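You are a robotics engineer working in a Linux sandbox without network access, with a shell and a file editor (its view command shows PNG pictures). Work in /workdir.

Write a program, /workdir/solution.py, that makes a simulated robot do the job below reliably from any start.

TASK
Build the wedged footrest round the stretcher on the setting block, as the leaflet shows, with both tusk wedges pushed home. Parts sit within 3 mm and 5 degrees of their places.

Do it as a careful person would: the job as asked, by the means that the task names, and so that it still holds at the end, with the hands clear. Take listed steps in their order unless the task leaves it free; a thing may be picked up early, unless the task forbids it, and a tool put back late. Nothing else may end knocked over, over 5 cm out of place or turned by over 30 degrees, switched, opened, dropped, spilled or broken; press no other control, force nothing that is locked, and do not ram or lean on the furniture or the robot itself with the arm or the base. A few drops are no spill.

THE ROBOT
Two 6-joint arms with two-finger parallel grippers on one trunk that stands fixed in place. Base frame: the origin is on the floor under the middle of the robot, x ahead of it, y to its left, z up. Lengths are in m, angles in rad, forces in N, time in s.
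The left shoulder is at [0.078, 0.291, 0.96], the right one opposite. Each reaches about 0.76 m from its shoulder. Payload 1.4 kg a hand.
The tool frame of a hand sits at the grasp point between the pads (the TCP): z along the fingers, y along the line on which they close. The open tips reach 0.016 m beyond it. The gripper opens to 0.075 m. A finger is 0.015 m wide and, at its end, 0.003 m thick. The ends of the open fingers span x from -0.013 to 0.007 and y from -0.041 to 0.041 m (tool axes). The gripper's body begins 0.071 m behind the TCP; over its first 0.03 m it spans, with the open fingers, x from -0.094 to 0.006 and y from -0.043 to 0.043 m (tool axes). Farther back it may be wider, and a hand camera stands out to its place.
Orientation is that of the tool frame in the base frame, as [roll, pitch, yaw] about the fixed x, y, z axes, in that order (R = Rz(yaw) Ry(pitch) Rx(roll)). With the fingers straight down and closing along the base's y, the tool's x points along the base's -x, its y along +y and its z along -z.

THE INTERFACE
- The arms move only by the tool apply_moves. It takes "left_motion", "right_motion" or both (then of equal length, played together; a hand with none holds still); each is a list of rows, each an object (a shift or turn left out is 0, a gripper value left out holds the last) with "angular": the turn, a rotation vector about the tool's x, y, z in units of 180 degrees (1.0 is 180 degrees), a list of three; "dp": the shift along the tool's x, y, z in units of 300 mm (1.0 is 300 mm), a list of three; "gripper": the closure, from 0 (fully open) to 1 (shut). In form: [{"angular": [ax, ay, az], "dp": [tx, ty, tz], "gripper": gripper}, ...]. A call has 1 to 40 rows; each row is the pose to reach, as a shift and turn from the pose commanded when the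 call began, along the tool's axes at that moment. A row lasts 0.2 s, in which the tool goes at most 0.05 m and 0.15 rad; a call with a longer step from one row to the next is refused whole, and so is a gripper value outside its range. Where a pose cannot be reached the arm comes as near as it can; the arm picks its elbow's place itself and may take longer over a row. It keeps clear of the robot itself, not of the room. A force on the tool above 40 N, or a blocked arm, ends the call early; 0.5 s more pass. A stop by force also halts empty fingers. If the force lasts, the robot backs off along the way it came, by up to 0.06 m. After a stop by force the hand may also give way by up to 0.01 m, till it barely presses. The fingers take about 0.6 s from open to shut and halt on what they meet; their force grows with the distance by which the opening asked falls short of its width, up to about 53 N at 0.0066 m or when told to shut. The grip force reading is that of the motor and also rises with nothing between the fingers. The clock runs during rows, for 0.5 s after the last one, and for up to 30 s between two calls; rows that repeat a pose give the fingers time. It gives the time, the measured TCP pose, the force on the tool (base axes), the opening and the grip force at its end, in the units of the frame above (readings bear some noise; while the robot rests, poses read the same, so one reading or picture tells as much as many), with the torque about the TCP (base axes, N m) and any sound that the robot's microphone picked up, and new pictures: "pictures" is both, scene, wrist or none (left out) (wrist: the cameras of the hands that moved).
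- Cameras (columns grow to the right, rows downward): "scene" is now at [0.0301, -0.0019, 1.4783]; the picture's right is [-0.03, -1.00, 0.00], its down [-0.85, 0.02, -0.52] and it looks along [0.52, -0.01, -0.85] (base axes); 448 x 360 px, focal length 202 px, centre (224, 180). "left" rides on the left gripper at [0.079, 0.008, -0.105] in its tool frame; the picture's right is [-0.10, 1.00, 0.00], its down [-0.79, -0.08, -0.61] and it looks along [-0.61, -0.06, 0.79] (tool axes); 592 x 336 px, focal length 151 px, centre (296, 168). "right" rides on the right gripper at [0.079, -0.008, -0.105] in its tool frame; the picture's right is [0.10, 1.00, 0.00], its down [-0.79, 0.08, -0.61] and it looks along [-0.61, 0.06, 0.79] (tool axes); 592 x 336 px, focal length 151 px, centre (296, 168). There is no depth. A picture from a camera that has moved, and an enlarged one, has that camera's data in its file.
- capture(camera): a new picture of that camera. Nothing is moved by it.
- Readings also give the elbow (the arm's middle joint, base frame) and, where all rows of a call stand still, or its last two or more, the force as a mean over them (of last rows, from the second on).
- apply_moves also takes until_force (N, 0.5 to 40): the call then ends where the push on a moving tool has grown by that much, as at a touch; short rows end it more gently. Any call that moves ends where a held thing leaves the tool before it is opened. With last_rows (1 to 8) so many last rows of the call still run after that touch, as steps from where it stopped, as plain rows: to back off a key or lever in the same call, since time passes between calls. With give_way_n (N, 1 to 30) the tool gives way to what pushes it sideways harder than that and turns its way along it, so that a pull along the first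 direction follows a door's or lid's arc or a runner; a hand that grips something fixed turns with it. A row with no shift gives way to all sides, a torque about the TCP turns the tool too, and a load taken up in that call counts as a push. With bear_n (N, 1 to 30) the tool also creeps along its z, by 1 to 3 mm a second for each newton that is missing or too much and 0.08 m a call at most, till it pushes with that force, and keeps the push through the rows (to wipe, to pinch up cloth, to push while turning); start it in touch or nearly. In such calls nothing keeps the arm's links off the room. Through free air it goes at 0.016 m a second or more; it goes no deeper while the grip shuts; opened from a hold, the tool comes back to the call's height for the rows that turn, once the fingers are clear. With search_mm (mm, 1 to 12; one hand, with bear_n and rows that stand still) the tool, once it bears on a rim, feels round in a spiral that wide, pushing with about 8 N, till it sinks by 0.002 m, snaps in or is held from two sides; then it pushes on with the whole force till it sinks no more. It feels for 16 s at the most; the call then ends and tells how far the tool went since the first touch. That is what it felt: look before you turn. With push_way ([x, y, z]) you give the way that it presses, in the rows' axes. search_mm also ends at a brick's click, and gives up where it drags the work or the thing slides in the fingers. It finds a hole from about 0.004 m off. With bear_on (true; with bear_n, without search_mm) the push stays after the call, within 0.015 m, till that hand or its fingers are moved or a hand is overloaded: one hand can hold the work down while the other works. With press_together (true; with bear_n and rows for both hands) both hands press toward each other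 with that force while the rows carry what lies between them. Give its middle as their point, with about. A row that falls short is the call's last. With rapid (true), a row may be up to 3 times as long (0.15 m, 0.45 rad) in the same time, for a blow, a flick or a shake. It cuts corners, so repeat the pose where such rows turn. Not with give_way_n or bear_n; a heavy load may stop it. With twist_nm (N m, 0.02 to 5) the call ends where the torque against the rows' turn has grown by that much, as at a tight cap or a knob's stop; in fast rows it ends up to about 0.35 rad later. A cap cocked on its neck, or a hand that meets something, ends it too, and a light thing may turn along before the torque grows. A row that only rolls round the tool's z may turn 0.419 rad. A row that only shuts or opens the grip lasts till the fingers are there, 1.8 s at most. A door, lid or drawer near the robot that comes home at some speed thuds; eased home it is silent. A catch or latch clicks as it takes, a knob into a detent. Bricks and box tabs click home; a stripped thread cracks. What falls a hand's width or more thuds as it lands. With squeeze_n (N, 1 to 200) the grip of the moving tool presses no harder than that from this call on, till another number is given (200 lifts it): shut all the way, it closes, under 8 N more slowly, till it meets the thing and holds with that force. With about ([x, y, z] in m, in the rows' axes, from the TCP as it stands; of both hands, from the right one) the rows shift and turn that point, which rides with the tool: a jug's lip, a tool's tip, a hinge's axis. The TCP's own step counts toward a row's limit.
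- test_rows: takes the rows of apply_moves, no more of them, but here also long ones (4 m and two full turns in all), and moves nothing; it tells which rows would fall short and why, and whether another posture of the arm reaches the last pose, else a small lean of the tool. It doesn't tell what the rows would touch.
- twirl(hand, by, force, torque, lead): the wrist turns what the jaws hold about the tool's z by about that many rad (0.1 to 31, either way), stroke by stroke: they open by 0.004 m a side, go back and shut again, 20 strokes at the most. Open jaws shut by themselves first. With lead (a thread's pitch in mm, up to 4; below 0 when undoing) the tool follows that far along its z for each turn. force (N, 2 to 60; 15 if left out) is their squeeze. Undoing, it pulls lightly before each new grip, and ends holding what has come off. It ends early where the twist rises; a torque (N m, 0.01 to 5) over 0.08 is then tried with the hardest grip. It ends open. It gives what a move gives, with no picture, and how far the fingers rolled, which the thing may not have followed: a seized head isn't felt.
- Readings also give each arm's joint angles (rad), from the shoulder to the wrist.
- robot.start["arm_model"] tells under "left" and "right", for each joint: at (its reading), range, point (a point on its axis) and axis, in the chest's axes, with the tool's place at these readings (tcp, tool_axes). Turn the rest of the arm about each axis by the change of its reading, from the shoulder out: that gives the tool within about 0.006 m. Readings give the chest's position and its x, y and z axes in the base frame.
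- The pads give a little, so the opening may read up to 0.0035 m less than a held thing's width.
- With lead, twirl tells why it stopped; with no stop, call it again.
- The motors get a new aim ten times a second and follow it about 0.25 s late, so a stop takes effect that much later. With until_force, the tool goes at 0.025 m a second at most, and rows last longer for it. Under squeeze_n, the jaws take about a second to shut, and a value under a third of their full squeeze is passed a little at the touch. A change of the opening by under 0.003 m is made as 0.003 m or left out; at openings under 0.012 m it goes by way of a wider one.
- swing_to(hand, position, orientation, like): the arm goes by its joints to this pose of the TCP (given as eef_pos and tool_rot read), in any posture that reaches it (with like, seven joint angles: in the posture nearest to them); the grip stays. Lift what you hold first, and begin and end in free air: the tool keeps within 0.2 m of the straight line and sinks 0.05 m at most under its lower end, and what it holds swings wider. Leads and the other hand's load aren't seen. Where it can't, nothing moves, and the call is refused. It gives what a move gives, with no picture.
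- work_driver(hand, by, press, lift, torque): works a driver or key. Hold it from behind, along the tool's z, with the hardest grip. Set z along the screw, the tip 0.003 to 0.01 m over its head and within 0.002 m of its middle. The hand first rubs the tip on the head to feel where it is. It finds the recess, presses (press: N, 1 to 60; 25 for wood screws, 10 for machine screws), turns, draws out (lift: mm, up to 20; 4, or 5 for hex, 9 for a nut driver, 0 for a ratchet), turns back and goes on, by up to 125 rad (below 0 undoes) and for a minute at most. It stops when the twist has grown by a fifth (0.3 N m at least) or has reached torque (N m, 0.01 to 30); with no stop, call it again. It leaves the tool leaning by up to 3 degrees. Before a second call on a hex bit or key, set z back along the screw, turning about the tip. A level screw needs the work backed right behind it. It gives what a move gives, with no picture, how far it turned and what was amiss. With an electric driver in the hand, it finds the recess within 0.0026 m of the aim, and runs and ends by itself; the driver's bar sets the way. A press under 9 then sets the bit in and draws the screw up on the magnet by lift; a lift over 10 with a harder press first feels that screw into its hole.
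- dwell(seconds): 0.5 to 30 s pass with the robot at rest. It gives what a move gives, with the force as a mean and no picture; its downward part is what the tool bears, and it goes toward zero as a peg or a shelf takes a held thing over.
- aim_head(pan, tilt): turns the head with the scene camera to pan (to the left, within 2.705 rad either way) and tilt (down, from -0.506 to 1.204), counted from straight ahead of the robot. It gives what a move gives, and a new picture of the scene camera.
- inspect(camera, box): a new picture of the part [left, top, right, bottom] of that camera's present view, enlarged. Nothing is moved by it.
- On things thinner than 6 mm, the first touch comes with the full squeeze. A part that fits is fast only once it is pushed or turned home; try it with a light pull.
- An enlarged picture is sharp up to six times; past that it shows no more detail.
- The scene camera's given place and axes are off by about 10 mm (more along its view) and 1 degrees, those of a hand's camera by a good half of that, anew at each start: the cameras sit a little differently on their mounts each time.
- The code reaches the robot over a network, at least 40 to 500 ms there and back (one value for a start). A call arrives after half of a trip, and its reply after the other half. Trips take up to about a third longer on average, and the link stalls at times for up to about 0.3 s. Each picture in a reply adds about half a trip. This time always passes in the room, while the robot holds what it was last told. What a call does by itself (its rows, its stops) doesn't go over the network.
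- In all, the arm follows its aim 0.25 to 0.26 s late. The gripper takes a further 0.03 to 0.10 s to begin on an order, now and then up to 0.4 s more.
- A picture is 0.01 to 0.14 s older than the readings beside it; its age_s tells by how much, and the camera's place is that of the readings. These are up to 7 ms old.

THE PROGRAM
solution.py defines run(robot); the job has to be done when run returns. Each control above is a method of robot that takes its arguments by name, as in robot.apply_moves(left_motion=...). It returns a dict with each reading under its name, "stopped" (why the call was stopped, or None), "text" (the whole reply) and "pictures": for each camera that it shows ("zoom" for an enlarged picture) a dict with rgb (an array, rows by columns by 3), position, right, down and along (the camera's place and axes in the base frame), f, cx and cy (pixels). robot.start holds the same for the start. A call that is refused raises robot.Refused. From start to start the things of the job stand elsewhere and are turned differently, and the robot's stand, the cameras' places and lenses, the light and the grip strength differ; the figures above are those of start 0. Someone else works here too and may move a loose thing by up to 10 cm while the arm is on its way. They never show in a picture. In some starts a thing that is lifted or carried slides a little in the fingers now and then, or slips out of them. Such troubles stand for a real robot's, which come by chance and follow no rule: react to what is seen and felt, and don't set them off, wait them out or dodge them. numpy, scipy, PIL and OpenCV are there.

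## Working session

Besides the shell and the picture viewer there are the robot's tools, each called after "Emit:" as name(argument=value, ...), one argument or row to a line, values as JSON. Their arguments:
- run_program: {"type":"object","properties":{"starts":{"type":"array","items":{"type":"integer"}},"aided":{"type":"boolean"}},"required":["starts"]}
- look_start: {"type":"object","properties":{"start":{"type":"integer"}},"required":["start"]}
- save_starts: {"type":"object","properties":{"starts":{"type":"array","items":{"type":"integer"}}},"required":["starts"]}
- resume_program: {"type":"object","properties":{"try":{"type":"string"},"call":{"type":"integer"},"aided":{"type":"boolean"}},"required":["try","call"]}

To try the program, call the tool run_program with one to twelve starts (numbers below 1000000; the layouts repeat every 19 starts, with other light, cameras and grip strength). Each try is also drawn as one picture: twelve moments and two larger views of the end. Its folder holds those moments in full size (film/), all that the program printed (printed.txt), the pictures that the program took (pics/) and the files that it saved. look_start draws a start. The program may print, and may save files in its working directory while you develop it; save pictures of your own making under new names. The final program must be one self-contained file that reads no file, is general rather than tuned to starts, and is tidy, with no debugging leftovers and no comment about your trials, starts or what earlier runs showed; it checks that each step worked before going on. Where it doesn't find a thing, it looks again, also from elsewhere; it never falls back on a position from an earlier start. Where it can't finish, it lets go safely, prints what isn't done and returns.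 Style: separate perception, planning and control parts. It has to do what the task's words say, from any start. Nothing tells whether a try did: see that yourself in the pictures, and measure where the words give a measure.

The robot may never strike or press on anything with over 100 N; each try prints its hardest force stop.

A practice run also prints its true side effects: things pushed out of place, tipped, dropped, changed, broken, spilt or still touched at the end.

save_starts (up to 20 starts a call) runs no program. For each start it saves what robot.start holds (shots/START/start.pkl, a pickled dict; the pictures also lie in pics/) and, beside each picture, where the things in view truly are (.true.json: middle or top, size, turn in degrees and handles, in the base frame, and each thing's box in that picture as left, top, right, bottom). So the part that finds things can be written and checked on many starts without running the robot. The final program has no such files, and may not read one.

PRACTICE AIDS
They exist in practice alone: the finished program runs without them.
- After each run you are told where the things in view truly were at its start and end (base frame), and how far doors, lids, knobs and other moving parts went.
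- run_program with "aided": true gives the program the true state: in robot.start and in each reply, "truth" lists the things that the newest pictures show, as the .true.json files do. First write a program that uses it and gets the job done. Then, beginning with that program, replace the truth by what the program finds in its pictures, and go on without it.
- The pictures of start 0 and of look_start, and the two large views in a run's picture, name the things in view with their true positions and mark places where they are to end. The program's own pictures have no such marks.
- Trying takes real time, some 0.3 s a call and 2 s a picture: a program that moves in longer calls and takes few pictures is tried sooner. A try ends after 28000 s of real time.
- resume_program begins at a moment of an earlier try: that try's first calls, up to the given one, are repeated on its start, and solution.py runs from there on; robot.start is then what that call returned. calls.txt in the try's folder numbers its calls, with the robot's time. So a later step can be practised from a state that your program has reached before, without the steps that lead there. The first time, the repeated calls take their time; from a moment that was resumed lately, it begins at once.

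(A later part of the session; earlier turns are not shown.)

```bash
cd /workdir; cat src/c_parts.py src/c_hand.py
```

```text
TABLE = 0.74


class Kind:
    """A sort of part: its shape, the turns after which it looks the same, and how the fingers take it.

    They close along the axis across, on the given width, from a gap to either side, with their pads
    at one of the holds. It goes into its seat from above, by the given rise, and is let go a drop over it.
    """

    def __init__(self, name, shape, weight, across, width, holds=(), rise=0, drop=0, turns=2, flips=False, gap=7):
        self.name, self.shape, self.weight, self.across, self.turns = name, shape, weight, across, turns
        self.width, self.holds, self.rise, self.gap = width * MM, np.array(holds) * MM, rise * MM, gap * MM
        self.drop, self.opening, self.lies_at = drop * MM, self.width + 2 * self.gap, TABLE - shape.low[2]
        self.symmetries = np.array([pose(turn=rotation(2 * np.pi * step / turns * Z) @ rotation(flip * np.pi * X))
                                    for flip in range(1 + flips) for step in range(turns)])


def leg_shape():
    shape = Shape()
    radius = (42.5 ** 2 + 25.6 ** 2) / (2 * 25.6)
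    arch = [(radius * np.sin(angle), -34.3 - radius + radius * np.cos(angle))
            for angle in np.linspace(0, np.arcsin(42.5 / radius), 9)]
    notch = [(59.5, 60), (58.8, 59.2), (58.8, 44), (45.9, 44), (45.9, 59.2), (45.2, 60)]
    shape.add_plate(mirrored(arch + [(68, -60), (68, 60)] + notch), (Y, Z, X), 10)
    shape.add_plate(rectangle((-21.2, 21.2), (-10.6, 9.2)), (Y, Z, X), 10, hole=True)
    for side in (1, -1):
        shape.add_plate(circle((0, side * 35), 5.6), (X, Y, Z), 60, hole=True, faces=(1,))
        for ys, zs in (((43, 68), (-60, 44)), ((59.2, 68), (44, 60)), ((21.5, 44), (-38, 44))):
            shape.add_box((-10, 10), side * np.array(ys), zs)
    return shape.add_box((-10, 10), (-45.5, 45.5), (9.5, 60)).add_box((-10, 10), (-39, 39), (-33, -11.5))


def stretcher_shape():
    shape = Shape()
    tenon = [(90, -28), (90, -20), (141, -20), (142, -19), (142, 19), (141, 20), (90, 20), (90, 28)]
    shape.add_plate(mirrored(tenon), (X, Y, Z), 9)
    for side in (1, -1):
        shape.add_plate(rectangle((side * 108.8, side * 123.5), (-6.8, 6.8)), (X, Y, Z), 9, hole=True, faces=(1,))
    shape.add_box((-90, 90), (-28, 28), (-9, 9)).add_box((-142, 142), (-19.5, 19.5), (-9, 9))
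    return shape


def rail_shape():
    shape = Shape()
    notch = [(88.4, -16), (89.4, -15), (89.4, 0), (110.8, 0), (110.8, -15), (111.8, -16)]
    shape.add_plate(mirrored(notch + [(130, -16), (130, 16)]), (X, Z, Y), 6)
    for xs, zs in (((-130, 130), (0, 16)), ((-88, 88), (-16, 0)), ((112, 130), (-16, 0)), ((-130, -112), (-16, 0))):
        shape.add_box(xs, (-6, 6), zs)
    return shape


def board_shape(length, width, holes=()):
    shape = Shape()
    shape.add_plate(rectangle((-length / 2, length / 2), (-width / 2, width / 2)), (X, Y, Z), 9)
    for hole in holes:
        shape.add_plate(circle((hole, 0), 5.4), (X, Y, Z), 9, hole=True)
    return shape.add_box((-length / 2, length / 2), (-width / 2, width / 2), (-9, 9))


def wedge_shape():
    """Its straight face, which belongs against the leg, looks along -x."""
    return Shape(grain=5).add_convex([(x, y, z) for x, z in ((-8, 32), (8, 32), (-8, -32), (1, -32)) for y in (-6, 6)])


def peg_shape():
    rings = ((3.8, -20), (4.9, -18.9), (4.9, 18.9), (3.8, 20))
    return Shape(grain=5).add_convex([(x, y, z) for radius, z in rings for x, y in circle((0, 0), radius, 16)], 0.6)


STRETCHER = Kind("stretcher", stretcher_shape(), 1.2, Y, 56, [(0, 0, 6)])
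STRETCHER.lies_at += 50 * MM
LEG = Kind("leg", leg_shape(), 1.4, X, 20, [(0, y, 38) for y in (0, -12, 12, -24, 24)])
RAIL = Kind("rail", rail_shape(), 0.45, Y, 12, [(x, 0, 2) for x in (0, -20, 20, -40, 40, -60, 60, -78, 78, -118, 118)], rise=32)
TREAD = Kind("tread", board_shape(280, 58, (-100, 100)), 1.4, Y, 58, [(x, 0, 3) for x in (0, -20, 20, -40, 40, -60, 60)],
             rise=18, flips=True, gap=5)
HOLDER = Kind("peg holder", board_shape(271, 48), 1.3, Y, 48, [(x, 0, 3) for x in (0, -44, 44, -88, 88)])
WEDGE = Kind("wedge", wedge_shape(), 0.06, Y, 12, [(x, 0, 24) for x in (0, 2, 4)], rise=33, drop=17, turns=1, gap=6)
PEG = Kind("peg", peg_shape(), 0.02, Y, 10, [(0, 0, 14)], rise=22, turns=24, flips=True, gap=6)
BLOCK = Shape().add_box((-46, 46), (-36, 36), (-59, -4))

PEGS_IN_HOLDER = [pose((x * MM, 0, 17 * MM)) for x in (-66, -22, 22, 66)]
WEDGES_IN_HOLDER = [pose((x * MM, 0, 28 * MM)) for x in (-108.7, 114.3)]


def place_of(kind, end=0, side=0):
    """Where a part belongs, in the stretcher's axes: at which end, and to which side."""
    along, across, up = {LEG: (100, 0, 1), WEDGE: (118, 0, 8), RAIL: (0, 52.5, 45),
                         PEG: (100, 35, 59), TREAD: (0, 35, 70)}[kind]
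    return upright(np.array([end * along, side * across, up]) * MM, np.pi if end < 0 else 0)


SIGNS = (1, -1)
SEATS = [*((LEG, end, 0) for end in SIGNS), *((WEDGE, end, 0) for end in SIGNS), *((RAIL, 0, side) for side in SIGNS),
         *((PEG, end, side) for side in SIGNS for end in SIGNS), *((TREAD, 0, side) for side in SIGNS)]


def finger_shape(side):
    """A finger in the tool's axes, its pad at y = 0; its outline serves to find how the camera sits."""
    shape, flip = Shape(grain=6), np.array([1, side, 1])
    shape.add_edge(flip * (6.8, 2.0, 11), flip * (7.45, 5.6, -11), X, X)
    shape.add_edge(flip * (8.1, 6.2, -16), flip * (8.5, 18.65, -46), X, X)
    shape.add_edge(flip * (-8.0, -0.15, 14), flip * (-38, 1.05, -20), -side * Y, -side * Y)
    shape.add_edge(flip * (5.8, 0, 15.2), flip * (-4.5, 0, 15.7), -side * Y, -side * Y)
    waist = [(7.4, 1, -14), (7.4, 5.8, -14), (-33, 1, -14), (-33, 5.8, -14)]
    shape.add_solid(flip * np.array([(6, 0.2, 16), (-5.5, 0.2, 16), (6, 2, 16), (-5.5, 2, 16), *waist]))
    shape.grain = 10 * MM
    shape.add_solid(flip * np.array([*waist, (8.5, 3, -54), (8.5, 22, -54), (-72, 3, -54), (-72, 22, -54)]))
    return shape.add_box((-94, 9), (0, side * 25), (-54, -71))


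FINGERS = {side: finger_shape(side) for side in (1, -1)}
PALM = Shape(grain=14).add_box((-94, 8), (-48, 48), (-101, -60)).add_box((-74, -14), (-30, 30), (-101, -200))
CAMERA = Shape(grain=12).add_box((-14, 14), (-14, 14), (-24, 3))
UPPER_ARM = Shape(grain=30).add_box((-42, 42), (-42, 42), (-20, 300))
FOREARM = Shape(grain=25).add_box((-45, 45), (-35, 35), (0, 280))
WRIST = Shape(grain=20).add_box((-50, 50), (-38, 38), (-30, 108))
TRUNK = Shape(grain=100).add_box((-100, 70), (-240, 240), (700, 1550))
```

```bash
cd /workdir; cat src/d_fit.py
```

```text
# ======================================================================================
# Perception: fitting shapes to the edges in pictures
# ======================================================================================

class Frame:
    """A pose that may ride on another frame and may carry a shape."""

    def __init__(self, local, shape=None, parent=None, name=""):
        self.local, self.shape, self.parent, self.name = np.array(local, float), shape, parent, name

    @property
    def world(self):
        return self.local if self.parent is None else self.parent.world @ self.local

    def attach(self, parent):
        """Ride on another frame from now on, staying where it is."""
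        world = self.world
        self.parent, self.local = parent, world if parent is None else inverse(parent.world) @ world

    def rides_on(self, other):
        return self is other or (self.parent is not None and self.parent.rides_on(other))


class Part(Frame):
    def __init__(self, kind, local, parent=None):
        super().__init__(local, kind.shape, parent, kind.name)
        self.kind, self.seat = kind, None


def spread(shift, turn, axes=np.eye(3), about=(0, 0, 0)):
    """A frame's uncertainty, as columns of steps: mm along and degrees about the given axes."""
    shifts, turns = axes * np.broadcast_to(shift, 3) * MM, axes * np.broadcast_to(turn, 3) * DEG
    columns = np.block([[shifts, np.cross(about, turns.T).T], [np.zeros((3, 3)), turns]])
    return columns[:, np.abs(columns).sum(axis=0) > 0]


def hidden_by(thing, eye, points, margin=-0.4 * MM):
    """Which of the points the thing's solids hide from the eye."""
    back = inverse(thing.world)
    eye, points = apply(back, eye), apply(back, points)
    hidden = np.zeros(len(points), bool)
    low, high = np.minimum(points.min(axis=0), eye), np.maximum(points.max(axis=0), eye)
    if np.any((low > thing.shape.high + 2 * MM) | (high < thing.shape.low - 2 * MM)):
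        return hidden
    for planes in thing.shape.solids:
        at_eye = planes[:, :3] @ eye + planes[:, 3] - margin
        slope = points @ planes[:, :3].T + planes[:, 3] - margin - at_eye
        crossing = -at_eye / np.where(np.abs(slope) < 1e-12, 1e-12, slope)
        enters = np.where(slope < 0, crossing, 0).max(axis=1)
        leaves = np.where(slope >= 0, crossing, 1).min(axis=1)
        hidden |= np.maximum(enters, 0) < np.minimum(leaves, 1)
    return hidden


def gaps(points, things, far=40 * MM):
    """About how far each point is from the nearest of the things, up to far."""
    flat = points.reshape(-1, 3)
    result = np.full(len(flat), far)
    low, high = flat.min(axis=0) - far, flat.max(axis=0) + far
    for thing in things:
        world = thing.world
        corners = apply(world, thing.shape.box_corners())
        if np.any((corners.min(axis=0) > high) | (corners.max(axis=0) < low)):
            continue
        local = apply(inverse(world), flat)
        near = np.flatnonzero(np.all((local > thing.shape.low - far) & (local < thing.shape.high + far), axis=1))
        for planes in thing.shape.solids if len(near) else ():
            result[near] = np.minimum(result[near], (local[near] @ planes[:, :3].T + planes[:, 3]).max(axis=1))
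    return result.reshape(points.shape[:-1])


def camera_pose(picture):
    return pose(picture["position"], squared(np.array([picture["right"], picture["down"], picture["along"]]).T))


class View:
    """A picture with the frame of the camera that took it."""

    BINS = 8

    def __init__(self, picture, camera, screens=()):
        self.rgb = np.ascontiguousarray(picture["rgb"][..., :3], np.uint8)
        self.focal, self.centre = picture["f"], np.array([picture["cx"], picture["cy"]]) - 0.5
        self.camera, self.screens = camera, list(screens)
        self.size = np.array(self.rgb.shape[1::-1])
        self.tone = cv2.GaussianBlur(np.log(self.rgb.astype(np.float32) + 25), (0, 0), 0.7)
        self.edge_maps = {}

    def project(self, points):
        seen = apply(inverse(self.camera.world), points)
        depth = seen[..., 2]
        return self.centre + self.focal * seen[..., :2] / np.maximum(depth, 1e-3)[..., None], depth

    def contains(self, pixels, depth, border=3):
        return (depth > 0.02) & np.all((pixels > border) & (pixels < self.size - 1 - border), axis=-1)

    def sample(self, image, pixels):
        pixels = np.asarray(pixels, np.float32)
        return cv2.remap(image, pixels[..., 0], pixels[..., 1], cv2.INTER_LINEAR, borderMode=cv2.BORDER_REPLICATE)

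    def edge_map(self, reach):
        """For each direction, how near each pixel lies to a sharp edge that runs that way."""
        if reach not in self.edge_maps:
            along_u, along_v = (cv2.Sobel(self.tone, -1, *order, scale=1 / 8) for order in ((1, 0), (0, 1)))
            uu, vv, uv = (along_u ** 2).sum(2), (along_v ** 2).sum(2), (along_u * along_v).sum(2)
            strength = np.sqrt(uu + vv)
            strength = strength ** 2 / (strength ** 2 + 0.06 ** 2)
            norm = np.hypot(uu - vv, 2 * uv) + 1e-9
            maps = []
            for angle in np.arange(self.BINS) * 2 * np.pi / self.BINS:
                match = (np.cos(angle) * (uu - vv) + np.sin(angle) * 2 * uv) / norm
                sharp = (strength * np.maximum(match, 0) ** 4).astype(np.float32)
                wide = cv2.dilate(sharp, np.ones((2 * (reach // 2) + 1,) * 2, np.uint8))
                maps.append(cv2.GaussianBlur(wide, (0, 0), max(0.6, reach / 2)))
            self.edge_maps[reach] = np.array(maps)
        return self.edge_maps[reach]

    def edges_of(self, thing, others, pitch):
        """The thing's edge points that show here, about pitch pixels apart, as rows of Shape.samples."""
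        world, eye = thing.world, self.camera.world[:3, 3]
        samples = thing.shape.samples
        sight = unit(apply(inverse(world), eye) - samples[:, :3])
        facing = np.c_[(sight * samples[:, 6:9]).sum(1), (sight * samples[:, 9:12]).sum(1)]
        shown = np.where(samples[:, 12] == OUTLINE_ONLY, facing.prod(axis=1) < 0, facing.max(axis=1) > 0.06)
        shown &= (samples[:, 12] != RIM) | (facing[:, 0] > 0.15)
        samples = samples[shown]
        points = apply(world, samples[:, :3])
        pixels, depth = self.project(points)
        ahead, _ = self.project(points + samples[:, 3:6] @ world[:3, :3].T * Shape.SPACING)
        length = np.linalg.norm(ahead - pixels, axis=1) * self.contains(pixels, depth)
        length *= np.where(samples[:, 12] == RIM, 2, 1)
        count = np.floor(np.cumsum(length) / pitch)
        chosen = np.diff(count, prepend=0) > 0
        samples, points = samples[chosen], points[chosen]
        for other in [*others, *self.screens]:
            if len(points) and other.shape is not None:
                margin = 1.0 * MM if other in self.screens and other is not thing else -0.4 * MM
                clear = ~hidden_by(other, eye, points, margin)
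                samples, points = samples[clear], points[clear]
        return samples


class Edges:
    """Some edge points of one thing in one view, and the picture's edges found near them."""

    def __init__(self, view, thing, samples):
        self.view, self.thing, self.samples = view, thing, samples
        self.locate()

    def locate(self):
        world = self.thing.world
        self.points = apply(world, self.samples[:, :3])
        self.pixels, self.depth = self.view.project(self.points)
        camera = self.view.camera.world[:3, :3]
        ratio = (self.pixels - self.view.centre) / self.view.focal
        scale = self.view.focal / np.maximum(self.depth, 0.01)
        self.gain = (camera.T[None, :2] - ratio[:, :, None] * camera[:, 2]) * scale[:, None, None]
        along = unit(np.einsum("nij,nj->ni", self.gain, self.samples[:, 3:6] @ world[:3, :3].T))
        self.across = np.c_[-along[:, 1], along[:, 0]]

    def jacobian(self, unknowns):
        """How the pixels move with each unknown."""
        blocks = []
        for frame, columns in unknowns.items():
            sign = int(self.thing.rides_on(frame)) - int(self.view.camera.rides_on(frame))
            if not sign:
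                blocks.append(np.zeros((len(self.points), 2, columns.shape[1])))
                continue
            axes = np.eye(3) if frame.parent is None else frame.parent.world[:3, :3]
            lever = np.cross((self.points - frame.world[:3, 3])[:, None], self.gain)
            blocks.append(sign * (self.gain @ axes @ columns[:3] + lever @ axes @ columns[3:]))
        return np.concatenate(blocks, axis=2)

    def scores(self, unknowns, steps, reach, thinning):
        """How near the points come to edges of their own direction, after each of the steps."""
        gain = self.jacobian(unknowns)[::thinning].astype(np.float32)
        pixels = self.pixels[::thinning, :, None] + gain @ steps.T.astype(np.float32) + 0.5
        u, v = (np.clip(pixels[:, axis], 0, self.view.size[axis] - 1).astype(int) for axis in (0, 1))
        angle = np.arctan2(self.across[::thinning, 1], self.across[::thinning, 0])
        bins = np.round(angle / np.pi * View.BINS).astype(int) % View.BINS
        return self.view.edge_map(reach)[bins[:, None], v, u]

    def search(self, reach, count=3):
        """Find the strongest steps in tone across each edge point, within reach pixels."""
        offsets = np.arange(-reach - 2, reach + 3)
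        line = self.pixels[:, None] + offsets[:, None] * self.across[:, None]
        along = np.c_[self.across[:, 1], -self.across[:, 0]][:, None]
        tone = sum(self.view.sample(self.view.tone, line + side * along) for side in (-1.5, 0, 1.5)) / 3
        slope = (tone[:, 2:] - tone[:, :-2]) / 2
        strength = np.linalg.norm(slope, axis=2)
        inward = np.einsum("nij,nj->ni", self.gain, self.samples[:, 9:12] @ self.thing.world[:3, :3].T)
        darker = slope.sum(axis=2) * np.sign((inward * self.across).sum(axis=1))[:, None] < 0
        strength *= np.where((self.samples[:, 12:] == RIM) & ~darker, 0.3, 1)
        before, middle, after = strength[:, :-2], strength[:, 1:-1], strength[:, 2:]
        peaks = np.where((middle >= before) & (middle > after), middle, 0)
        best = np.argsort(-peaks, axis=1)[:, :count]
        pick = lambda table: np.take_along_axis(table, best, axis=1)
        fine = 0.5 * (pick(after) - pick(before)) / np.maximum(2 * pick(middle) - pick(before) - pick(after), 1e-6)
        self.found = best - reach + np.clip(fine, -0.5, 0.5) + (self.pixels * self.across).sum(axis=1)[:, None]
        self.trust = pick(peaks) ** 2 / (pick(peaks) ** 2 + 0.04 ** 2)
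        self.normal = self.across

    def misses(self, width):
        """For each point: how far off the matching edge lies, and the weight of that match."""
        offsets = self.found - (self.pixels * self.normal).sum(axis=1)[:, None]
        weights = self.trust * np.exp(-0.5 * (offsets / width) ** 2)
        total = weights.sum(axis=1)
        return (weights * offsets).sum(axis=1) / (total + 1e-9), total / (total + 0.25)


class Fit:
    """Moves the unknown frames, each within its spread, until the things' edges lie on the pictures' edges."""

    PIXEL_NOISE = 1.5
    REACHES = (32, 24, 16, 12, 9, 6, 4, 3, 2)

    def __init__(self, views, things, unknowns, others=(), pitch=6):
        self.views, self.things, self.unknowns, self.pitch = views, list(things), unknowns, pitch
        self.others = self.things + [other for other in others if other not in self.things]
        self.starts = {frame: frame.local.copy() for frame in unknowns}
        self.state = np.zeros(sum(columns.shape[1] for columns in unknowns.values()))
        self.covariance = np.eye(len(self.state))
        self.edges = []

    def part_of(self, frame):
        first = 0
        for other, columns in self.unknowns.items():
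            if other is frame:
                return slice(first, first + columns.shape[1])
            first += columns.shape[1]

    def set(self, state):
        self.state = state
        for frame, columns in self.unknowns.items():
            frame.local = stepped(self.starts[frame], columns @ state[self.part_of(frame)])

    def undo(self):
        self.set(np.zeros_like(self.state))

    def gather(self, pitch, things):
        pairs = ((view, thing, view.edges_of(thing, self.others, pitch)) for view in self.views for thing in things)
        self.edges = [Edges(*pair) for pair in pairs if len(pair[2])]
        return bool(self.edges)

    def explore(self, frames, count=1500):
        """A wide search for these frames: draw many poses, keep those that meet most edges, and narrow down."""
        random, indices = np.random.default_rng(0), np.arange(len(self.state))
        active = np.concatenate([indices[self.part_of(frame)] for frame in frames])
        unknowns = {frame: self.unknowns[frame] for frame in frames}
        things = [thing for thing in self.things if any(thing.rides_on(frame) != view.camera.rides_on(frame)
                                                        for frame in frames for view in self.views)]
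        if not self.gather(self.pitch * 1.5, things):
            return self
        wander = np.median(np.concatenate([np.linalg.norm(edges.jacobian(unknowns), axis=(1, 2))
                                           for edges in self.edges]))
        scatter = 1.2 * np.eye(len(active))
        for reach in (reach for reach in self.REACHES if reach < 1.3 * wander):
            thinning = max(1, sum(len(edges.samples) for edges in self.edges) // 350)
            steps = random.standard_normal((count, len(active))) @ scatter.T
            steps[0] = 0
            scores = np.vstack([edges.scores(unknowns, steps, reach, thinning) for edges in self.edges])
            score = scores.mean(axis=0) - 0.004 * ((self.state[active] + steps) ** 2).sum(axis=1)
            best = steps[np.argsort(-score)[:count // 50]]
            scatter = np.linalg.cholesky(1.5 * np.atleast_2d(np.cov(best.T)) + 0.02 * scatter @ scatter.T)
            self.set(self.state + np.eye(len(indices))[:, active] @ best[:3].mean(axis=0))
            if not self.gather(self.pitch * 1.5, things):
                break
        return self

    def refine(self, reaches=(8, 4, 3)):
        for reach in reaches:
            if not self.gather(self.pitch, self.things):
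                break
            for edges in self.edges:
                edges.search(reach)
            for width in np.geomspace(reach / 2, max(0.9, reach / 5), 4):
                normal, pull = np.eye(len(self.state)), -self.state
                for edges in self.edges:
                    gain = np.einsum("ni,nik->nk", edges.normal, edges.jacobian(self.unknowns))
                    offsets, weights = edges.misses(width)
                    weighted = gain.T * weights / max(self.PIXEL_NOISE, width) ** 2
                    normal, pull = normal + weighted @ gain, pull + weighted @ offsets
                self.covariance = np.linalg.inv(normal)
                self.set(self.state + self.covariance @ pull)
                for edges in self.edges:
                    edges.locate()
        return self

    def support(self, thing=None):
        """The share of edge points that lie on a picture's edge, and how many points there are.

        The few edges across a long thing count for more than the many along it.
        """
        chosen = [edges for edges in self.edges if thing in (None, edges.thing)]
        if not chosen:
            return 0.0, 0
        met = np.concatenate([edges.misses(1.2)[1] for edges in chosen]) > 0.45
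        ways = np.concatenate([np.abs(edges.samples[:, 3:6]).argmax(axis=1) for edges in chosen])
        return float(np.average(met, weights=np.bincount(ways)[ways] ** -0.6)), len(met)

    def doubt(self, frame):
        """The standard deviations of the frame's shift (m) and turn (rad) that are left."""
        columns, part = self.unknowns[frame], self.part_of(frame)
        return np.sqrt(np.diag(columns @ self.covariance[part, part] @ columns.T))
```

```bash
cd /workdir; cat src/k_kin.py src/l_arm.py
```

```text
# ======================================================================================
# Control: the arms' kinematics
# ======================================================================================

def axis_turns(axis, angles):
    """Turns about the x, y or z axis (0, 1, 2), as 4 by 4 poses, for an array of angles."""
    angles = np.asarray(angles, float)
    first, second = (axis + 1) % 3, (axis + 2) % 3
    result = np.tile(np.eye(4), angles.shape + (1, 1))
    result[..., first, first] = result[..., second, second] = np.cos(angles)
    result[..., second, first], result[..., first, second] = np.sin(angles), -np.sin(angles)
    return result


class Chain:
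    """One arm: it swings about the vertical, bends three times in that plane, then leans and rolls the hand."""

    AXES = (2, 1, 1, 1, 0, 2)
    READINGS = [0, 1, 3, 4, 5, 6]

    def __init__(self, start, side):
        model = start["arm_model"][side]
        points, axes = (np.array(model[key])[self.READINGS] for key in ("point", "axis"))
        tool = pose(model["tcp"], squared(np.array(model["tool_axes"]).T))
        wrist = points[5] + axes[5] * ((points[4] - points[5]) @ axes[5])
        foot = np.r_[points[0, :2], points[1, 2]]
        chest = pose(start["chest position"], squared(np.array(start["chest axes"]).T))
        self.base = chest @ pose(foot)
        lengths = np.linalg.norm(np.diff([foot, *points[1:4], wrist], axis=0), axis=1)
        self.links = [pose(lengths[0] * X), *(pose(length * Z) for length in lengths[1:]), np.eye(4),
                      pose(-apply(inverse(tool), wrist))]
        self.lengths = lengths
        self.ranges = np.tile([-np.inf, np.inf], (6, 1))
        self.start_tool = chest @ tool
        angles, _ = self.solve(self.start_tool)
        own_axes = self.joint_axes(angles)[1] @ chest[:3, :3]
        self.signs = np.sign((own_axes * axes).sum(axis=1))
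        self.zeros = angles - self.signs * np.array(model["at"])[self.READINGS]
        self.ranges = np.sort(self.zeros[:, None] + self.signs[:, None] * np.array(model["range"])[self.READINGS])

    def frames(self, angles):
        """The frames at the six joints and of the tool, for one set of angles or an array of them."""
        angles, frame, result = np.asarray(angles, float), self.base, []
        for joint, (axis, link) in enumerate(zip(self.AXES, self.links)):
            result.append(frame @ axis_turns(axis, angles[..., joint]))
            frame = result[-1] @ link
        return np.stack(result + [frame], axis=-3)

    def tool(self, angles):
        return self.frames(angles)[..., 6, :, :]

    def joint_axes(self, angles):
        frames = self.frames(angles)
        axes = np.stack([frames[..., joint, :3, axis] for joint, axis in enumerate(self.AXES)], axis=-2)
        return frames[..., :6, :3, 3], axes, frames[..., 6, :, :]

    def jacobian(self, angles):
        points, axes, tool = self.joint_axes(angles)
        return np.vstack([np.cross(axes, tool[:3, 3] - points).T, axes.T])

    def room(self, angles):
        """How far (rad) the angles are from the nearest limit or from a straight elbow."""
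        limits = np.minimum(angles - self.ranges[:, 0], self.ranges[:, 1] - angles).min(axis=-1)
        return np.minimum(limits, angles[..., 2] / 2)

    def solve(self, tools):
        """The angles for these tool poses, and their room; below 0 is out of reach."""
        hand = inverse(self.base) @ tools @ inverse(self.links[5])
        wrist, along = hand[..., :3, 3], hand[..., :3, 2]
        offset, upper, fore, last = self.lengths
        swing = np.arctan2(wrist[..., 1], wrist[..., 0])
        outward = along[..., 0] * np.cos(swing) + along[..., 1] * np.sin(swing)
        sideways = along[..., 1] * np.cos(swing) - along[..., 0] * np.sin(swing)
        pitch = np.arctan2(outward, along[..., 2]) % (2 * np.pi)
        out = np.hypot(wrist[..., 0], wrist[..., 1]) - offset - last * np.sin(pitch)
        up = wrist[..., 2] - last * np.cos(pitch)
        cosine = (out ** 2 + up ** 2 - upper ** 2 - fore ** 2) / (2 * upper * fore)
        elbow = np.arccos(np.clip(cosine, -1, 1))
        shoulder = np.arctan2(out, up) - np.arctan2(fore * np.sin(elbow), upper + fore * np.cos(elbow))
        lean = -np.arcsin(np.clip(sideways, -1, 1))
        rest = np.swapaxes(axis_turns(2, swing) @ axis_turns(1, pitch) @ axis_turns(0, lean), -1, -2) @ hand
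        roll = np.arctan2(rest[..., 1, 0], rest[..., 0, 0])
        angles = np.stack([swing, shoulder, elbow, pitch - shoulder - elbow, lean, roll], axis=-1)
        return angles, np.where(cosine > 1, 1 - cosine, self.room(angles))

    def from_reading(self, reading):
        return self.zeros + self.signs * np.array(reading)[self.READINGS]


# ======================================================================================
# Control: the soft arms
# ======================================================================================

FULL_OPENING = 75 * MM
POINTING_DOWN = np.diag([-1.0, 1.0, -1.0])
FREE, LEVEL, HELD = np.ones(6), np.array([1, 1, 0, 1, 1, 1]), np.zeros(6)


def hand_turn(yaw, tilt):
    """Fingers down and closing across the yaw; a positive tilt lowers the camera's side of the hand."""
    return rotation(yaw * Z) @ rotation(-tilt * Y) @ POINTING_DOWN


class Trouble(Exception):
    """A step did not go as planned."""


class Arm:
    """An arm's readings, its command, and where its hand truly is.

    The readings are off in a way that the pictures reveal bit by bit. The state that describes it holds
    six joint offsets, a shift and a lean of the arm's foot, and a shift and a turn of the tool.
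    """

    STATE_MEAN = np.r_[np.zeros(6), 7 * MM, 0, -2 * MM, np.zeros(8)]
    STATE_SPREAD = np.r_[np.array([1.0, 1.2, 1.2, 2.0, 1.6, 3.5]) * DEG, np.array([9, 8, 4]) * MM,
                         np.array([0.3, 0.5]) * DEG, np.array([1.5, 1.0, 2.0]) * MM, np.full(3, 0.4 * DEG)]
    SAG = np.array([0, 1.1, 0.5, 3.3, 7.5, 0]) * DEG
    STIFFNESS = np.array([80, 80, 80, 14, 12, 12])
    HAND_MIDDLE = np.array([-0.035, 0, -0.09, 1])

    def __init__(self, start, side):
        self.side, self.sign = side, 1 if side == "left" else -1
        self.chain = Chain(start, side)
        self.state, self.covariance = self.STATE_MEAN.copy(), np.diag(self.STATE_SPREAD ** 2)
        self.given_mount = inverse(self.chain.start_tool) @ camera_pose(start["pictures"][side])
        self.hand = Frame(np.eye(4), PALM)
        self.camera = Frame(self.given_mount, CAMERA, self.hand)
        self.fingers = {sign: Frame(np.eye(4), shape, self.hand) for sign, shape in FINGERS.items()}
        self.links = [Frame(np.eye(4), shape) for shape in (UPPER_ARM, FOREARM, WRIST)]
        self.rest, self.rest_place, self.lag = np.zeros(6), np.zeros(3), np.zeros(6)
        self.held = None
        self.read(start)
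        self.command, self.anchored = self.reading, False

    def read(self, reply):
        turn = Rotation.from_euler("xyz", reply[self.side + "_tool_rot"]).as_matrix()
        self.opening = reply[self.side + "_grip_width"]
        self.force = np.array(reply[self.side + "_wrist_force"])
        self.sense(pose(reply[self.side + "_eef_pos"], turn))

    def sense(self, reading):
        self.reading, self.angles = reading, self.chain.solve(reading)[0]
        frames = self.frames(self.angles)
        if np.linalg.norm(frames[6, :3, 3] - self.rest_place) > 0.08:
            self.rest = np.zeros(6)
        self.hand.local = stepped(frames[6], self.rest)
        for link, frame in zip(self.links, frames[1:]):
            link.local = frame
        for sign, finger in self.fingers.items():
            finger.local = pose(sign * self.opening / 2 * Y)

    def grip_parts(self):
        return [self.hand, *self.fingers.values()]

    def all_parts(self):
        return [*self.grip_parts(), self.camera, *self.links]

    def sag(self, angles):
        points, axes, tool = self.chain.joint_axes(angles)
        return -self.SAG * np.cross(axes, (tool @ self.HAND_MIDDLE)[..., None, :3] - points)[..., 2]

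    def errors(self, state):
        """What the state does to the arm's foot and to its tool."""
        foot = turned_about(np.eye(4), self.chain.base[:3, 3], np.r_[state[9:11], 0])
        return shifted(foot, state[6:9]), stepped(np.eye(4), state[11:])

    def frames(self, angles, state=None):
        """Where the joints and the tool truly are when the angles are read so."""
        state = self.state if state is None else state
        foot, tool = self.errors(state)
        frames = foot @ self.chain.frames(angles + state[:6] + self.sag(angles))
        frames[..., 6, :, :] = frames[..., 6, :, :] @ tool
        return frames

    def angles_for(self, tools):
        """The angles to be read when the tool truly is at these poses, and their room."""
        foot, tool = self.errors(self.state)
        true_angles, room = self.chain.solve(inverse(foot) @ tools @ inverse(tool))
        angles = true_angles - self.state[:6]
        for _ in range(2):
            angles = true_angles - self.state[:6] - self.sag(angles)
        return angles, np.minimum(self.chain.room(angles), np.where(room < 0, room, 1))

    def expect(self, slack):
        """Put the hand where the state says; returns its spread and how that ties in with the state."""
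        self.hand.local, self.rest = self.frames(self.angles)[6], np.zeros(6)
        gain = np.array([difference(self.frames(self.angles, self.state + 1e-4 * way)[6], self.hand.local)
                         for way in np.eye(len(self.state))]).T / 1e-4
        play = slack * spread(0.7, 0.16, about=-0.08 * self.hand.local[:3, 2])
        columns = np.linalg.cholesky(gain @ self.covariance @ gain.T + play @ play.T)
        return columns, np.linalg.solve(columns, gain @ self.covariance).T

    def learn(self, fit, ties):
        """Take over what a fit found out about the hand's place."""
        part, seen = fit.part_of(self.hand), self.hand.local
        if ties is not None:
            self.state = self.state + ties @ fit.state[part]
            self.covariance = self.covariance - ties @ (np.eye(6) - fit.covariance[part, part]) @ ties.T
            self.covariance += np.diag((0.015 * self.STATE_SPREAD) ** 2)
        self.rest, self.rest_place = difference(seen, self.frames(self.angles)[6]), seen[:3, 3]

    def aim(self, tool, force=np.zeros(3)):
        """The command that brings the tool truly to this pose, while what it holds pushes with the force."""
        angles, room = self.angles_for(stepped(tool, -self.rest))
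        if room < 0:
            raise Trouble(f"the {self.side} arm does not reach that far")
        lever = tool[:3, :3] @ (self.held.local[:3, 3] if self.held else 16 * MM * Z)
        force = force + (self.held.kind.weight * Z if self.held else 0)
        angles = angles + self.chain.jacobian(angles).T @ np.r_[force, np.cross(lever, force)] / self.STIFFNESS
        return self.within_reach(stepped(self.chain.tool(angles), self.lag))

    def within_reach(self, command):
        angles = self.chain.solve(command)[0]
        low, high = self.chain.ranges.T
        return self.chain.tool(np.clip(angles, np.maximum(low + 0.02, [-9, -9, 0.1, -9, -9, -9]), high - 0.02))

    def miss(self, tool):
        """How far sideways the fingertips, or the lower corners of what they hold, are from their aim."""
        points = apply(self.held.local, self.held.shape.box_corners()[::2]) if self.held else np.array([16 * MM * Z])
        return np.linalg.norm((apply(tool, points) - apply(self.hand.world, points))[:, :2], axis=1).max()


class Rig:
    """The link to the robot. Poses handed to it are true ones unless they are called commands."""

    ROWS = 40

    def __init__(self, robot):
        self.robot = robot
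        self.arms = [Arm(robot.start, side) for side in ("left", "right")]

    def other(self, arm):
        return self.arms[arm is self.arms[0]]

    def call(self, name, **arguments):
        try:
            reply = getattr(self.robot, name)(**arguments)
        except self.robot.Refused as refusal:
            raise Trouble(f"{name} was refused: {refusal}") from refusal
        if "left_eef_pos" in reply:
            for arm in self.arms:
                arm.read(reply)
        return reply

    def anchor(self, arm):
        """Make the command known exactly, by giving it once as a whole pose."""
        arm.command = arm.within_reach(arm.command)
        like = np.zeros(7)
        like[Chain.READINGS] = (arm.chain.solve(arm.command)[0] - arm.chain.zeros) * arm.chain.signs
        self.call("swing_to", hand=arm.side, position=arm.command[:3, 3].tolist(), like=like.tolist(),
                  orientation=Rotation.from_matrix(arm.command[:3, :3]).as_euler("xyz").tolist())
        arm.anchored = True

    def play(self, commands, opening=None, **options):
        """Run the arms through their lists of commands, one to a row."""
        count = max(map(len, commands.values()))
        for first in range(0, count, self.ROWS):
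            motions = {}
            for arm, way in commands.items():
                way = (list(way) + [way[-1]] * count)[first:min(first + self.ROWS, count)]
                steps = inverse(arm.command) @ np.array(way)
                motions[arm.side + "_motion"] = [
                    {"dp": (step[:3, 3] / 0.3).tolist(), "angular": (rotation_vector(step[:3, :3]) / np.pi).tolist(),
                     **({} if opening is None else {"gripper": float(np.clip(1 - opening / FULL_OPENING, 0, 1))})}
                    for step in steps]
            reply = self.call("apply_moves", **motions, **options)
            short = "out of reach" in reply["text"]
            for arm, way in commands.items():
                arm.command = way[min(first + self.ROWS, len(way)) - 1]
                if reply["stopped"] or short:
                    arm.command, arm.anchored = arm.reading, False
            if reply["stopped"] or short:
                raise Trouble(reply["stopped"] or "the arm fell short of its aim")

    def set_opening(self, arms, opening):
        self.play({arm: [arm.command] * 2 for arm in arms}, opening)

    def glide(self, commands, stride, rests=1, opening=None):
        """Straight to the commands, by stride (m) a row at most."""
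        steps = [difference(command, arm.command) for arm, command in commands.items()]
        count = int(max(max(np.linalg.norm(step[:3]) / stride, np.linalg.norm(step[3:]) / min(0.12, 6 * stride))
                        for step in steps)) + 1
        self.play({arm: between(arm.command, command, count) + [command] * rests
                   for arm, command in commands.items()}, opening)

    def move(self, tools, stride=8 * MM, free=FREE, forces=None):
        """Straight to the tool poses. Along the free axes, what an arm falls short is made up for next time."""
        self.glide({arm: arm.aim(tool, *([forces[arm]] if forces else [])) for arm, tool in tools.items()}, stride)
        limit = np.r_[np.full(3, 15 * MM), np.full(3, 3 * DEG)]
        for arm, tool in tools.items():
            arm.lag = np.clip(arm.lag + 0.6 * free * difference(tool, arm.hand.world), -limit, limit)

    def travel(self, routes, opening=None):
        """Through lists of joint angles, starting and ending gently."""
        commands = {}
        for arm, route in routes.items():
            if not arm.anchored:
                self.anchor(arm)
            corners = [arm.chain.solve(arm.command)[0], *route]
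            fine = np.vstack([np.linspace(start, end, 30) for start, end in zip(corners, corners[1:])])
            tools = arm.chain.tool(fine)
            steps = np.array([difference(end, start) for start, end in zip(tools, tools[1:])])
            pace = np.maximum(np.linalg.norm(steps[:, :3], axis=1) / 0.044, np.linalg.norm(steps[:, 3:], axis=1) / 0.135)
            rows = np.r_[0, np.cumsum(pace + 1e-6)] * (1.0 if arm.held is None else 1.4)
            count = int(rows[-1]) + 3
            speeds = np.minimum(np.minimum(np.arange(count), np.arange(count)[::-1]) + 1, 3)
            marks = np.cumsum(speeds) / speeds.sum() * rows[-1]
            commands[arm] = list(arm.chain.tool(np.array([np.interp(marks, rows, joint) for joint in fine.T]).T))
            arm.lag = np.zeros(6)
        self.play(commands, opening)
```

```bash
cd /workdir; cat src/m_eyes.py src/e_survey.py
```

```text
# ======================================================================================
# Perception: looking at the bench
# ======================================================================================

def corners_of(*things):
    return np.vstack([apply(thing.world, thing.shape.box_corners()) for thing in things])


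class Bench:
    """The things on the table, as far as they are known. Fitted parts ride on the stretcher."""

    def __init__(self):
        self.stretcher, self.holder = Part(STRETCHER, np.eye(4)), Part(HOLDER, np.eye(4))
        self.parts = [self.stretcher, self.holder, *(Part(kind, np.eye(4)) for kind in (LEG, RAIL, TREAD) * 2),
                      *(Part(PEG, place, self.holder) for place in PEGS_IN_HOLDER),
                      *(Part(WEDGE, place, self.holder) for place in WEDGES_IN_HOLDER)]
        self.block, self.leaflets, self.table = Frame(np.eye(4), BLOCK), [], None

    def loose(self, kind):
        return [part for part in self.parts if part.kind is kind and not part.rides_on(self.stretcher)]

    def fitted(self, kind):
        return [part for part in self.parts if part.kind is kind and part.parent is self.stretcher]

    def with_riders(self, base):
        return [part for part in self.parts if part.rides_on(base)]

    def things(self):
        return [*self.parts, self.block, *self.leaflets]

    def misfit(self, part, place):
        """How far the part is off a place given in the stretcher's axes: the distance and the angle."""
        local = inverse(self.stretcher.world) @ part.world
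        steps = np.array([difference(local @ symmetry, place) for symmetry in part.kind.symmetries])
        if part.kind is PEG:
            return np.linalg.norm(steps[0, :3]), np.arccos(min(1, abs(local[2, 2])))
        return np.linalg.norm(steps[0, :3]), np.linalg.norm(steps[:, 3:], axis=1).min()

    def is_done(self, kind, end, side):
        misfits = (self.misfit(part, place_of(kind, end, side)) for part in self.fitted(kind))
        return any(distance < 3 * MM and angle < 5 * DEG for distance, angle in misfits)


class Eyes:
    """Takes pictures and corrects, by them, where the hands and the parts are thought to be."""

    SURE = 0.8

    def __init__(self, rig, bench):
        self.rig, self.bench = rig, bench
        self.samples = dict(rig.robot.start["pictures"])
        self.head = Frame(camera_pose(self.samples["scene"]))

    def enlarge(self, name, centre, zoom):
        """A picture of the named camera, enlarged round a pixel of its whole view."""
        whole = np.array(self.samples[name]["rgb"].shape[1::-1])
        size = np.round(whole / np.clip(zoom, 1, 6))
        corner = np.round(np.clip(np.array(centre) - size / 2, 0, whole - size))
        box = [int(value) for value in (*corner, *(corner + size))]
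        return self.rig.call("inspect", camera=name, box=box)["pictures"]["zoom"]

    def view_of(self, arm, points, border=12):
        """A view that holds the points, through the arm's camera or, with no arm, the scene camera."""
        name, camera = ("scene", self.head) if arm is None else (arm.side, arm.camera)
        whole = View(self.samples[name], camera)
        pixels = np.clip(whole.project(points)[0], 0, whole.size)
        zoom = (whole.size / (np.ptp(pixels, axis=0) + 2 * border)).min()
        picture = self.enlarge(name, (pixels.min(axis=0) + pixels.max(axis=0)) / 2, zoom)
        screens = [frame for other in self.rig.arms
                   for frame in (other.grip_parts() if other is arm else other.all_parts())]
        return View(picture, camera, screens)

    def calibrate(self, arm):
        """Find how the hand's camera sits, from the open fingers."""
        view = View(self.enlarge(arm.side, (296, 200), 2), arm.camera)
        Fit([view], arm.fingers.values(), {arm.camera: spread(6, 0.6)}).explore([arm.camera]).refine()

    def aim_head(self):
        self.samples["scene"] = self.rig.call("aim_head", pan=0.0, tilt=1.05)["pictures"]["scene"]
        self.head.local = camera_pose(self.samples["scene"])

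    def map_table(self, arm=None):
        """A map of the table through the scene camera or, of its own half, through an arm's camera."""
        columns = (-2, -1, 0, 1) if arm is None else (arm.sign - 1, arm.sign)
        tiles = [self.view_of(arm, np.array(list(itertools.product(xs, 0.33 * np.array([y, y + 1]), (TABLE, 0.8)))), 3)
                 for xs in ((0.15, 0.46), (0.46, 0.8)) for y in columns]
        return TableMap(self.view_of(arm, np.zeros((1, 3)), 1000), tiles)

    def level_head(self, table):
        """All parts lie flat on the table, which tells the scene camera's true height and tilt."""
        unknowns = {part: spread((15, 15, 0), (0, 0, 1.5)) for part in self.bench.parts if part.parent is None}
        for _ in range(3):
            Fit(table.tiles, self.bench.parts, {**unknowns, self.head: spread((4, 4, 12), (1, 1, 0.4))}).refine((6, 4, 3))
            self.review(table, unknowns)

    def review(self, table, parts):
        """Seek each part, with its riders, near its place on the map; returns those that don't show there."""
        missing = []
        for part in parts:
            fit = Fit(table.tiles, self.bench.with_riders(part), {part: self.spread_of(part, 3)}, self.bench.things())
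            share, points = fit.explore([part], 600).refine((5, 3)).support()
            if share < self.SURE and points > 8:
                fit.undo()
                missing.append(part)
        return missing

    def astray(self):
        """How far the stretcher has slid along its block."""
        stretcher, block = self.bench.stretcher, self.bench.block.world
        view = self.view_of(None, corners_of(stretcher), 4)
        fit = Fit([view], [stretcher], {stretcher: self.spread_of(stretcher, 3)}, self.bench.things())
        fit.explore([stretcher]).refine()
        distance = apply(inverse(block), stretcher.world[:3, 3])[0]
        fit.undo()
        return distance

    def spread_of(self, part, loose=1.0):
        """How far the part may be from where it is thought to be."""
        if part.kind is STRETCHER:
            return spread((1.5 * loose, loose ** 0.5, 0), (0, 0, 0.5 * loose ** 0.5), part.world[:3, :3])
        if part.parent is None:
            return loose * spread((1.5, 1.5, 0), (0, 0, 0.7 * (part.kind is not PEG)))
        if isinstance(part.parent, Part):
            turns = (1.5, 1.5, 0) if part.kind is PEG else 1.5 if part.kind is WEDGE else 0.4
            return np.hstack([spread(0.6 * np.array([loose ** 0.5, loose ** 0.5, loose]), 0), spread(0, turns) * loose ** 0.7])
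        shifts, turns = (0.8 * loose, 0.3, 0.8 * loose), (0.6, 1.0 * loose, 0.4 * (part.kind is not PEG))
        return spread(shifts, turns, about=-part.local[:3, 3])

    def look(self, arm, focus, close=(), doubts=None, slack=1.0, scene=False):
        """Look through the arm's camera at the focus points, and closer at each set of close points.

        doubts tells for some parts how many times looser than usual their places are. If they don't show
        there, they are sought farther off. Returns those of them that are not found.
        """
        doubts = {**({arm.held: 1} if arm.held else {}), **(doubts or {})}
        columns, ties = arm.expect(slack)
        unsure = np.linalg.norm(columns[:3]) > 4 * MM
        views = [self.view_of(arm, focus, 300 if unsure else 25)] + [self.view_of(None, focus, 6) for _ in range(scene)]
        parts = [part for part in self.bench.parts
                 if part in doubts or any(len(view.edges_of(part, [], 20)) > 2 for view in views)]
        fixed = {arm.hand: columns, **({self.head: spread(2, 0.1)} if scene else {})}
        fit = self.match(views, fixed, parts, doubts)
        if close:
            views += [self.view_of(arm, points) for points in close]
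            fit.refine()
        for widening in (3, 8):
            weak = [part for part in doubts if fit.support(part)[0] < self.SURE + 0.05]
            if not weak:
                break
            state = fit.state
            fit.undo()
            wider = self.match(views, fixed, parts, {**doubts, **{part: widening * doubts[part] for part in weak}})
            if sum(wider.support(part)[0] - fit.support(part)[0] for part in doubts) > 0.04:
                fit = wider
            else:
                fit.set(state)
        if scene:
            self.head.local = fit.starts[self.head]
        arm.learn(fit, ties if slack <= 1 and fit.support()[0] > self.SURE - 0.1 else None)
        self.last = fit
        return [part for part in doubts if fit.support(part)[0] < self.SURE - 0.1]

    def match(self, views, cameras, parts, doubts):
        """Fit the cameras' carriers and the parts to the views."""
        unknowns = {**cameras, **{part: self.spread_of(part, doubts.get(part, 1)) for part in parts}}
        fit = Fit(views, parts, unknowns, self.bench.things())
        fit.explore(list(cameras)[:1] + [part for part in doubts if part.parent is None and doubts[part] < 5])
        for part in doubts:
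            if doubts[part] > 1 and (part.parent is not None or doubts[part] >= 5):
                fit.explore([part])
        return fit.refine()


# ======================================================================================
# Perception: a map of the table from the scene camera
# ======================================================================================

class TableMap:
    """The table as from straight above, put together from a whole view and enlarged tiles of it."""

    CELL = 3 * MM
    XS, YS = np.arange(0.09, 0.9, CELL), np.arange(-0.8, 0.75, CELL)

    def __init__(self, whole, tiles):
        self.whole, self.tiles = whole, tiles
        self.layers, self.gains, self.bare = {}, [1.0], None
        for tile in tiles:
            (first, _), (second, inside) = (self.project(view, TABLE) for view in (whole, tile))
            self.gains.append(np.median(first[inside] / second[inside], axis=0))
        self.table_colour, self.plain = self.find_table()
        self.top = cv2.fillConvexPoly(np.zeros_like(self.plain), cv2.convexHull(cv2.findNonZero(self.plain)), 1) > 0

    def points(self, height):
        return np.stack(np.broadcast_arrays(self.XS[:, None], self.YS, height), axis=-1)

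    def cells(self, points):
        """Column and row in the map."""
        return (np.asarray(points)[..., 1::-1] - (self.YS[0], self.XS[0])) / self.CELL

    def project(self, view, height):
        pixels, depth = view.project(self.points(height))
        return view.sample(view.rgb, pixels).astype(np.float32) + 5, view.contains(pixels, depth, 0)

    def colours(self, height):
        if height not in self.layers:
            self.layers[height] = np.zeros((len(self.XS), len(self.YS), 3), np.float32)
            for view, gain in zip([self.whole, *self.tiles], self.gains):
                colours, inside = self.project(view, height)
                self.layers[height][inside] = (colours * gain)[inside]
        return self.layers[height]

    def find_table(self):
        """The table's colour, which changes smoothly with the light, and the cells in which it shows."""
        tone = np.log(cv2.GaussianBlur(self.colours(TABLE), (0, 0), 1) + 1)
        x, y, _ = np.moveaxis(self.points(TABLE), -1, 0)
        terms = np.stack([x ** 0, x, y], axis=-1)
        middle = (np.abs(x - 0.5) < 0.17) & (np.abs(y) < 0.45) & (tone.min(axis=2) > 1)
        plain = middle & (tone.sum(axis=2) < np.percentile(tone.sum(axis=2)[middle], 60))
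        for _ in range(3):
            smooth = terms @ np.linalg.lstsq(terms[plain][::7], tone[plain][::7], rcond=None)[0]
            off = tone - smooth
            alike = (np.abs(off.mean(axis=2) + 0.05) < 0.25) & (np.abs(off[..., 0] - off[..., 2]) < 0.12)
            alike = cv2.morphologyEx(alike.astype(np.uint8), cv2.MORPH_OPEN, np.ones((5, 5)))
            labels = cv2.connectedComponents(alike, connectivity=4)[1]
            plain = np.isin(labels, labels[middle & (labels > 0)])
        return np.exp(smooth), plain.astype(np.uint8)

    def wood(self, height):
        """From 0 to 1: how much each cell looks like wood, which is paler than the table or, in shade, yellower."""
        off = np.log((self.colours(height) + 1) / self.table_colour)
        return np.clip(np.maximum((off.mean(axis=2) - 0.17) / 0.15, (off @ (0.5, 0.5, -1) - 0.07) / 0.1), 0, 1)

    def covered(self, things, height):
        """The cells in which these things show."""
        mask, eye = np.zeros((len(self.XS), len(self.YS)), np.uint8), self.whole.camera.world[:3, 3]
        for thing in things:
            sights = apply(thing.world, thing.shape.skin) - eye
            points = eye + sights * ((height - eye[2]) / np.minimum(sights[:, 2:], -0.05))
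            cv2.fillConvexPoly(mask, cv2.convexHull(np.round(self.cells(points)).astype(np.int32)), 1)
        return mask > 0

    def mark_bare(self, parts):
        """For each cell, how far it is from where the table isn't seen to be bare. The parts don't count."""
        free = self.plain | cv2.dilate(self.covered(parts, TABLE).astype(np.uint8), np.ones((11, 11)))
        free = cv2.morphologyEx(free, cv2.MORPH_CLOSE, np.ones((5, 5))) * self.top
        self.bare = cv2.distanceTransform(np.pad(free[1:-1, 1:-1], 1), cv2.DIST_L2, 3) * self.CELL

    def candidates(self, kind, rest, known, count):
        """The likeliest poses for a part that lies as in the rest pose: pale inside its outline and dark round it."""
        corners = apply(rest, kind.shape.box_corners())
        half, (low, high) = corners[:, :2].max(axis=0), (corners[:, 2].min(), corners[:, 2].max())
        heights = (low + 0.2 * (high - low), high)
        layers = [np.where(self.covered(known, height), 0.5, self.wood(height)) for height in heights]
        footprint = np.where(self.top, np.minimum(*layers), 0.3).astype(np.float32)
        span = np.arange(-int(np.hypot(*half) / self.CELL) - 5, int(np.hypot(*half) / self.CELL) + 6) * self.CELL
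        yaws = np.linspace(0, np.pi, int(np.pi * half.max() / (5 * MM)), endpoint=False)
        best, best_yaw = np.full(footprint.shape, -1.0), np.zeros(footprint.shape)
        for yaw in yaws:
            local = np.stack(np.broadcast_arrays(span[:, None], span), axis=-1) @ rotation(yaw * Z)[:2, :2]
            beyond = np.abs(local) - half
            inside, band = beyond.max(axis=2) < 0, np.abs(beyond.max(axis=2) - 7 * MM) < 4 * MM
            ends = band & (beyond[..., np.argmin(half)] < 3 * MM)
            kernel = inside / inside.sum() - 0.75 * band / band.sum() - 0.25 * ends / ends.sum()
            score = cv2.filter2D(footprint, -1, kernel.astype(np.float32))
            best, best_yaw = np.maximum(best, score), np.where(score > best, yaw, best_yaw)
        found = []
        while len(found) < count and best.max() > 0.2:
            row, column = np.unravel_index(np.argmax(best), best.shape)
            found.append(upright((self.XS[row], self.YS[column], 0), best_yaw[row, column]) @ rest)
            reach = (int(0.3 * half.max() / self.CELL), 5)
            cv2.ellipse(best, (int(column), int(row)), reach[::1 if half[0] > half[1] else -1],
                        90 - best_yaw[row, column] / DEG, 0, 360, -1, -1)
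        return found

    def find_leaflets(self):
        """The leaflets, as wedges that rise backward from the near edges of the large white patches."""
        ratio = self.colours(TABLE) / self.table_colour
        white = ((ratio[..., 2] > 1.45) & (ratio[..., 2] > 1.17 * ratio[..., 0])).astype(np.uint8)
        white = cv2.morphologyEx(white, cv2.MORPH_OPEN, np.ones((2, 2)))
        white = cv2.morphologyEx(white * (self.XS[:, None] > 0.4), cv2.MORPH_CLOSE, np.ones((7, 7)))
        found = []
        for outline in cv2.findContours(white, cv2.RETR_EXTERNAL, cv2.CHAIN_APPROX_SIMPLE)[0]:
            if cv2.contourArea(outline) * self.CELL ** 2 > 0.015:
                hull = cv2.approxPolyDP(cv2.convexHull(outline), 3, True)[:, 0, ::-1] * self.CELL + (self.XS[0], self.YS[0])
                edges = [(start, end) for start, end in zip(hull, np.roll(hull, 1, axis=0)) if abs(unit(end - start)[1]) > 0.7]
                start, end = max(edges, key=lambda edge: abs(edge[1][1] - edge[0][1]) - (edge[0][0] + edge[1][0]))
                half = np.linalg.norm(end - start) / 2 / MM + 20
                profile = ((0, 0), (95, 275), (200, 275), (200, 0))
                shape = Shape(grain=100).add_solid([(x, y, z) for x, z in profile for y in (-half, half)])
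                yaw = wrapped(np.arctan2(*(end - start)[::-1]) - np.pi / 2, np.pi)
                found.append(Frame(upright((*(start + end) / 2, TABLE), yaw), shape, name="leaflet"))
        return found


def find_parts(table, missing, everything):
    """Look on the map for the missing parts, the clearest first: each find helps to tell the rest apart.

    What rides on a part is looked for along with it. Returns the parts that are still missing.
    """
    missing = list(missing)
    for count, width, least in ((6, 1, 0.9), (10, 1.5, 0.88), (20, 2, 0.85), (36, 2, 0.8)):
        known = [thing for thing in everything if not any(thing.rides_on(part) for part in missing)]
        trials = []
        for part in {part.kind: part for part in missing}.values():
            group = [thing for thing in everything if thing.rides_on(part)]
            loose = spread((5 * width, 5 * width, 3), (0.5, 0.5, width * 0.35 / np.ptp(part.shape.skin)))
            for place in table.candidates(part.kind, pose(part.kind.lies_at * Z), known, count):
                for half_turns in range(1 + (len(group) > 1)):
                    part.local = turned_about(place, place[:3, 3], half_turns * np.pi * Z)
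                    fit = Fit(table.tiles, group, {part: loose}, known).explore([part], 600).refine((5, 3))
                    share, points = fit.support()
                    trials.append((share * min(1, points / 60), part.kind, part.local))
        for share, kind, place in sorted(trials, key=lambda trial: -trial[0]):
            part = next((part for part in missing if part.kind is kind), None)
            if part and share > least and gaps(apply(place, kind.shape.skin), known).min() > -4 * MM:
                print('found', count, part.name, round(share, 2), [round(t[0], 2) for t in sorted(trials, key=lambda trial: -trial[0]) if t[1] is kind][:4])
                sight = place[:3, 3] - table.whole.camera.world[:3, 3]
                part.local = upright(place[:3, 3] + sight * (kind.lies_at - place[2, 3]) / sight[2], yaw_of(place))
                missing.remove(part)
                known += [thing for thing in everything if thing.rides_on(part)]
    return missing
```

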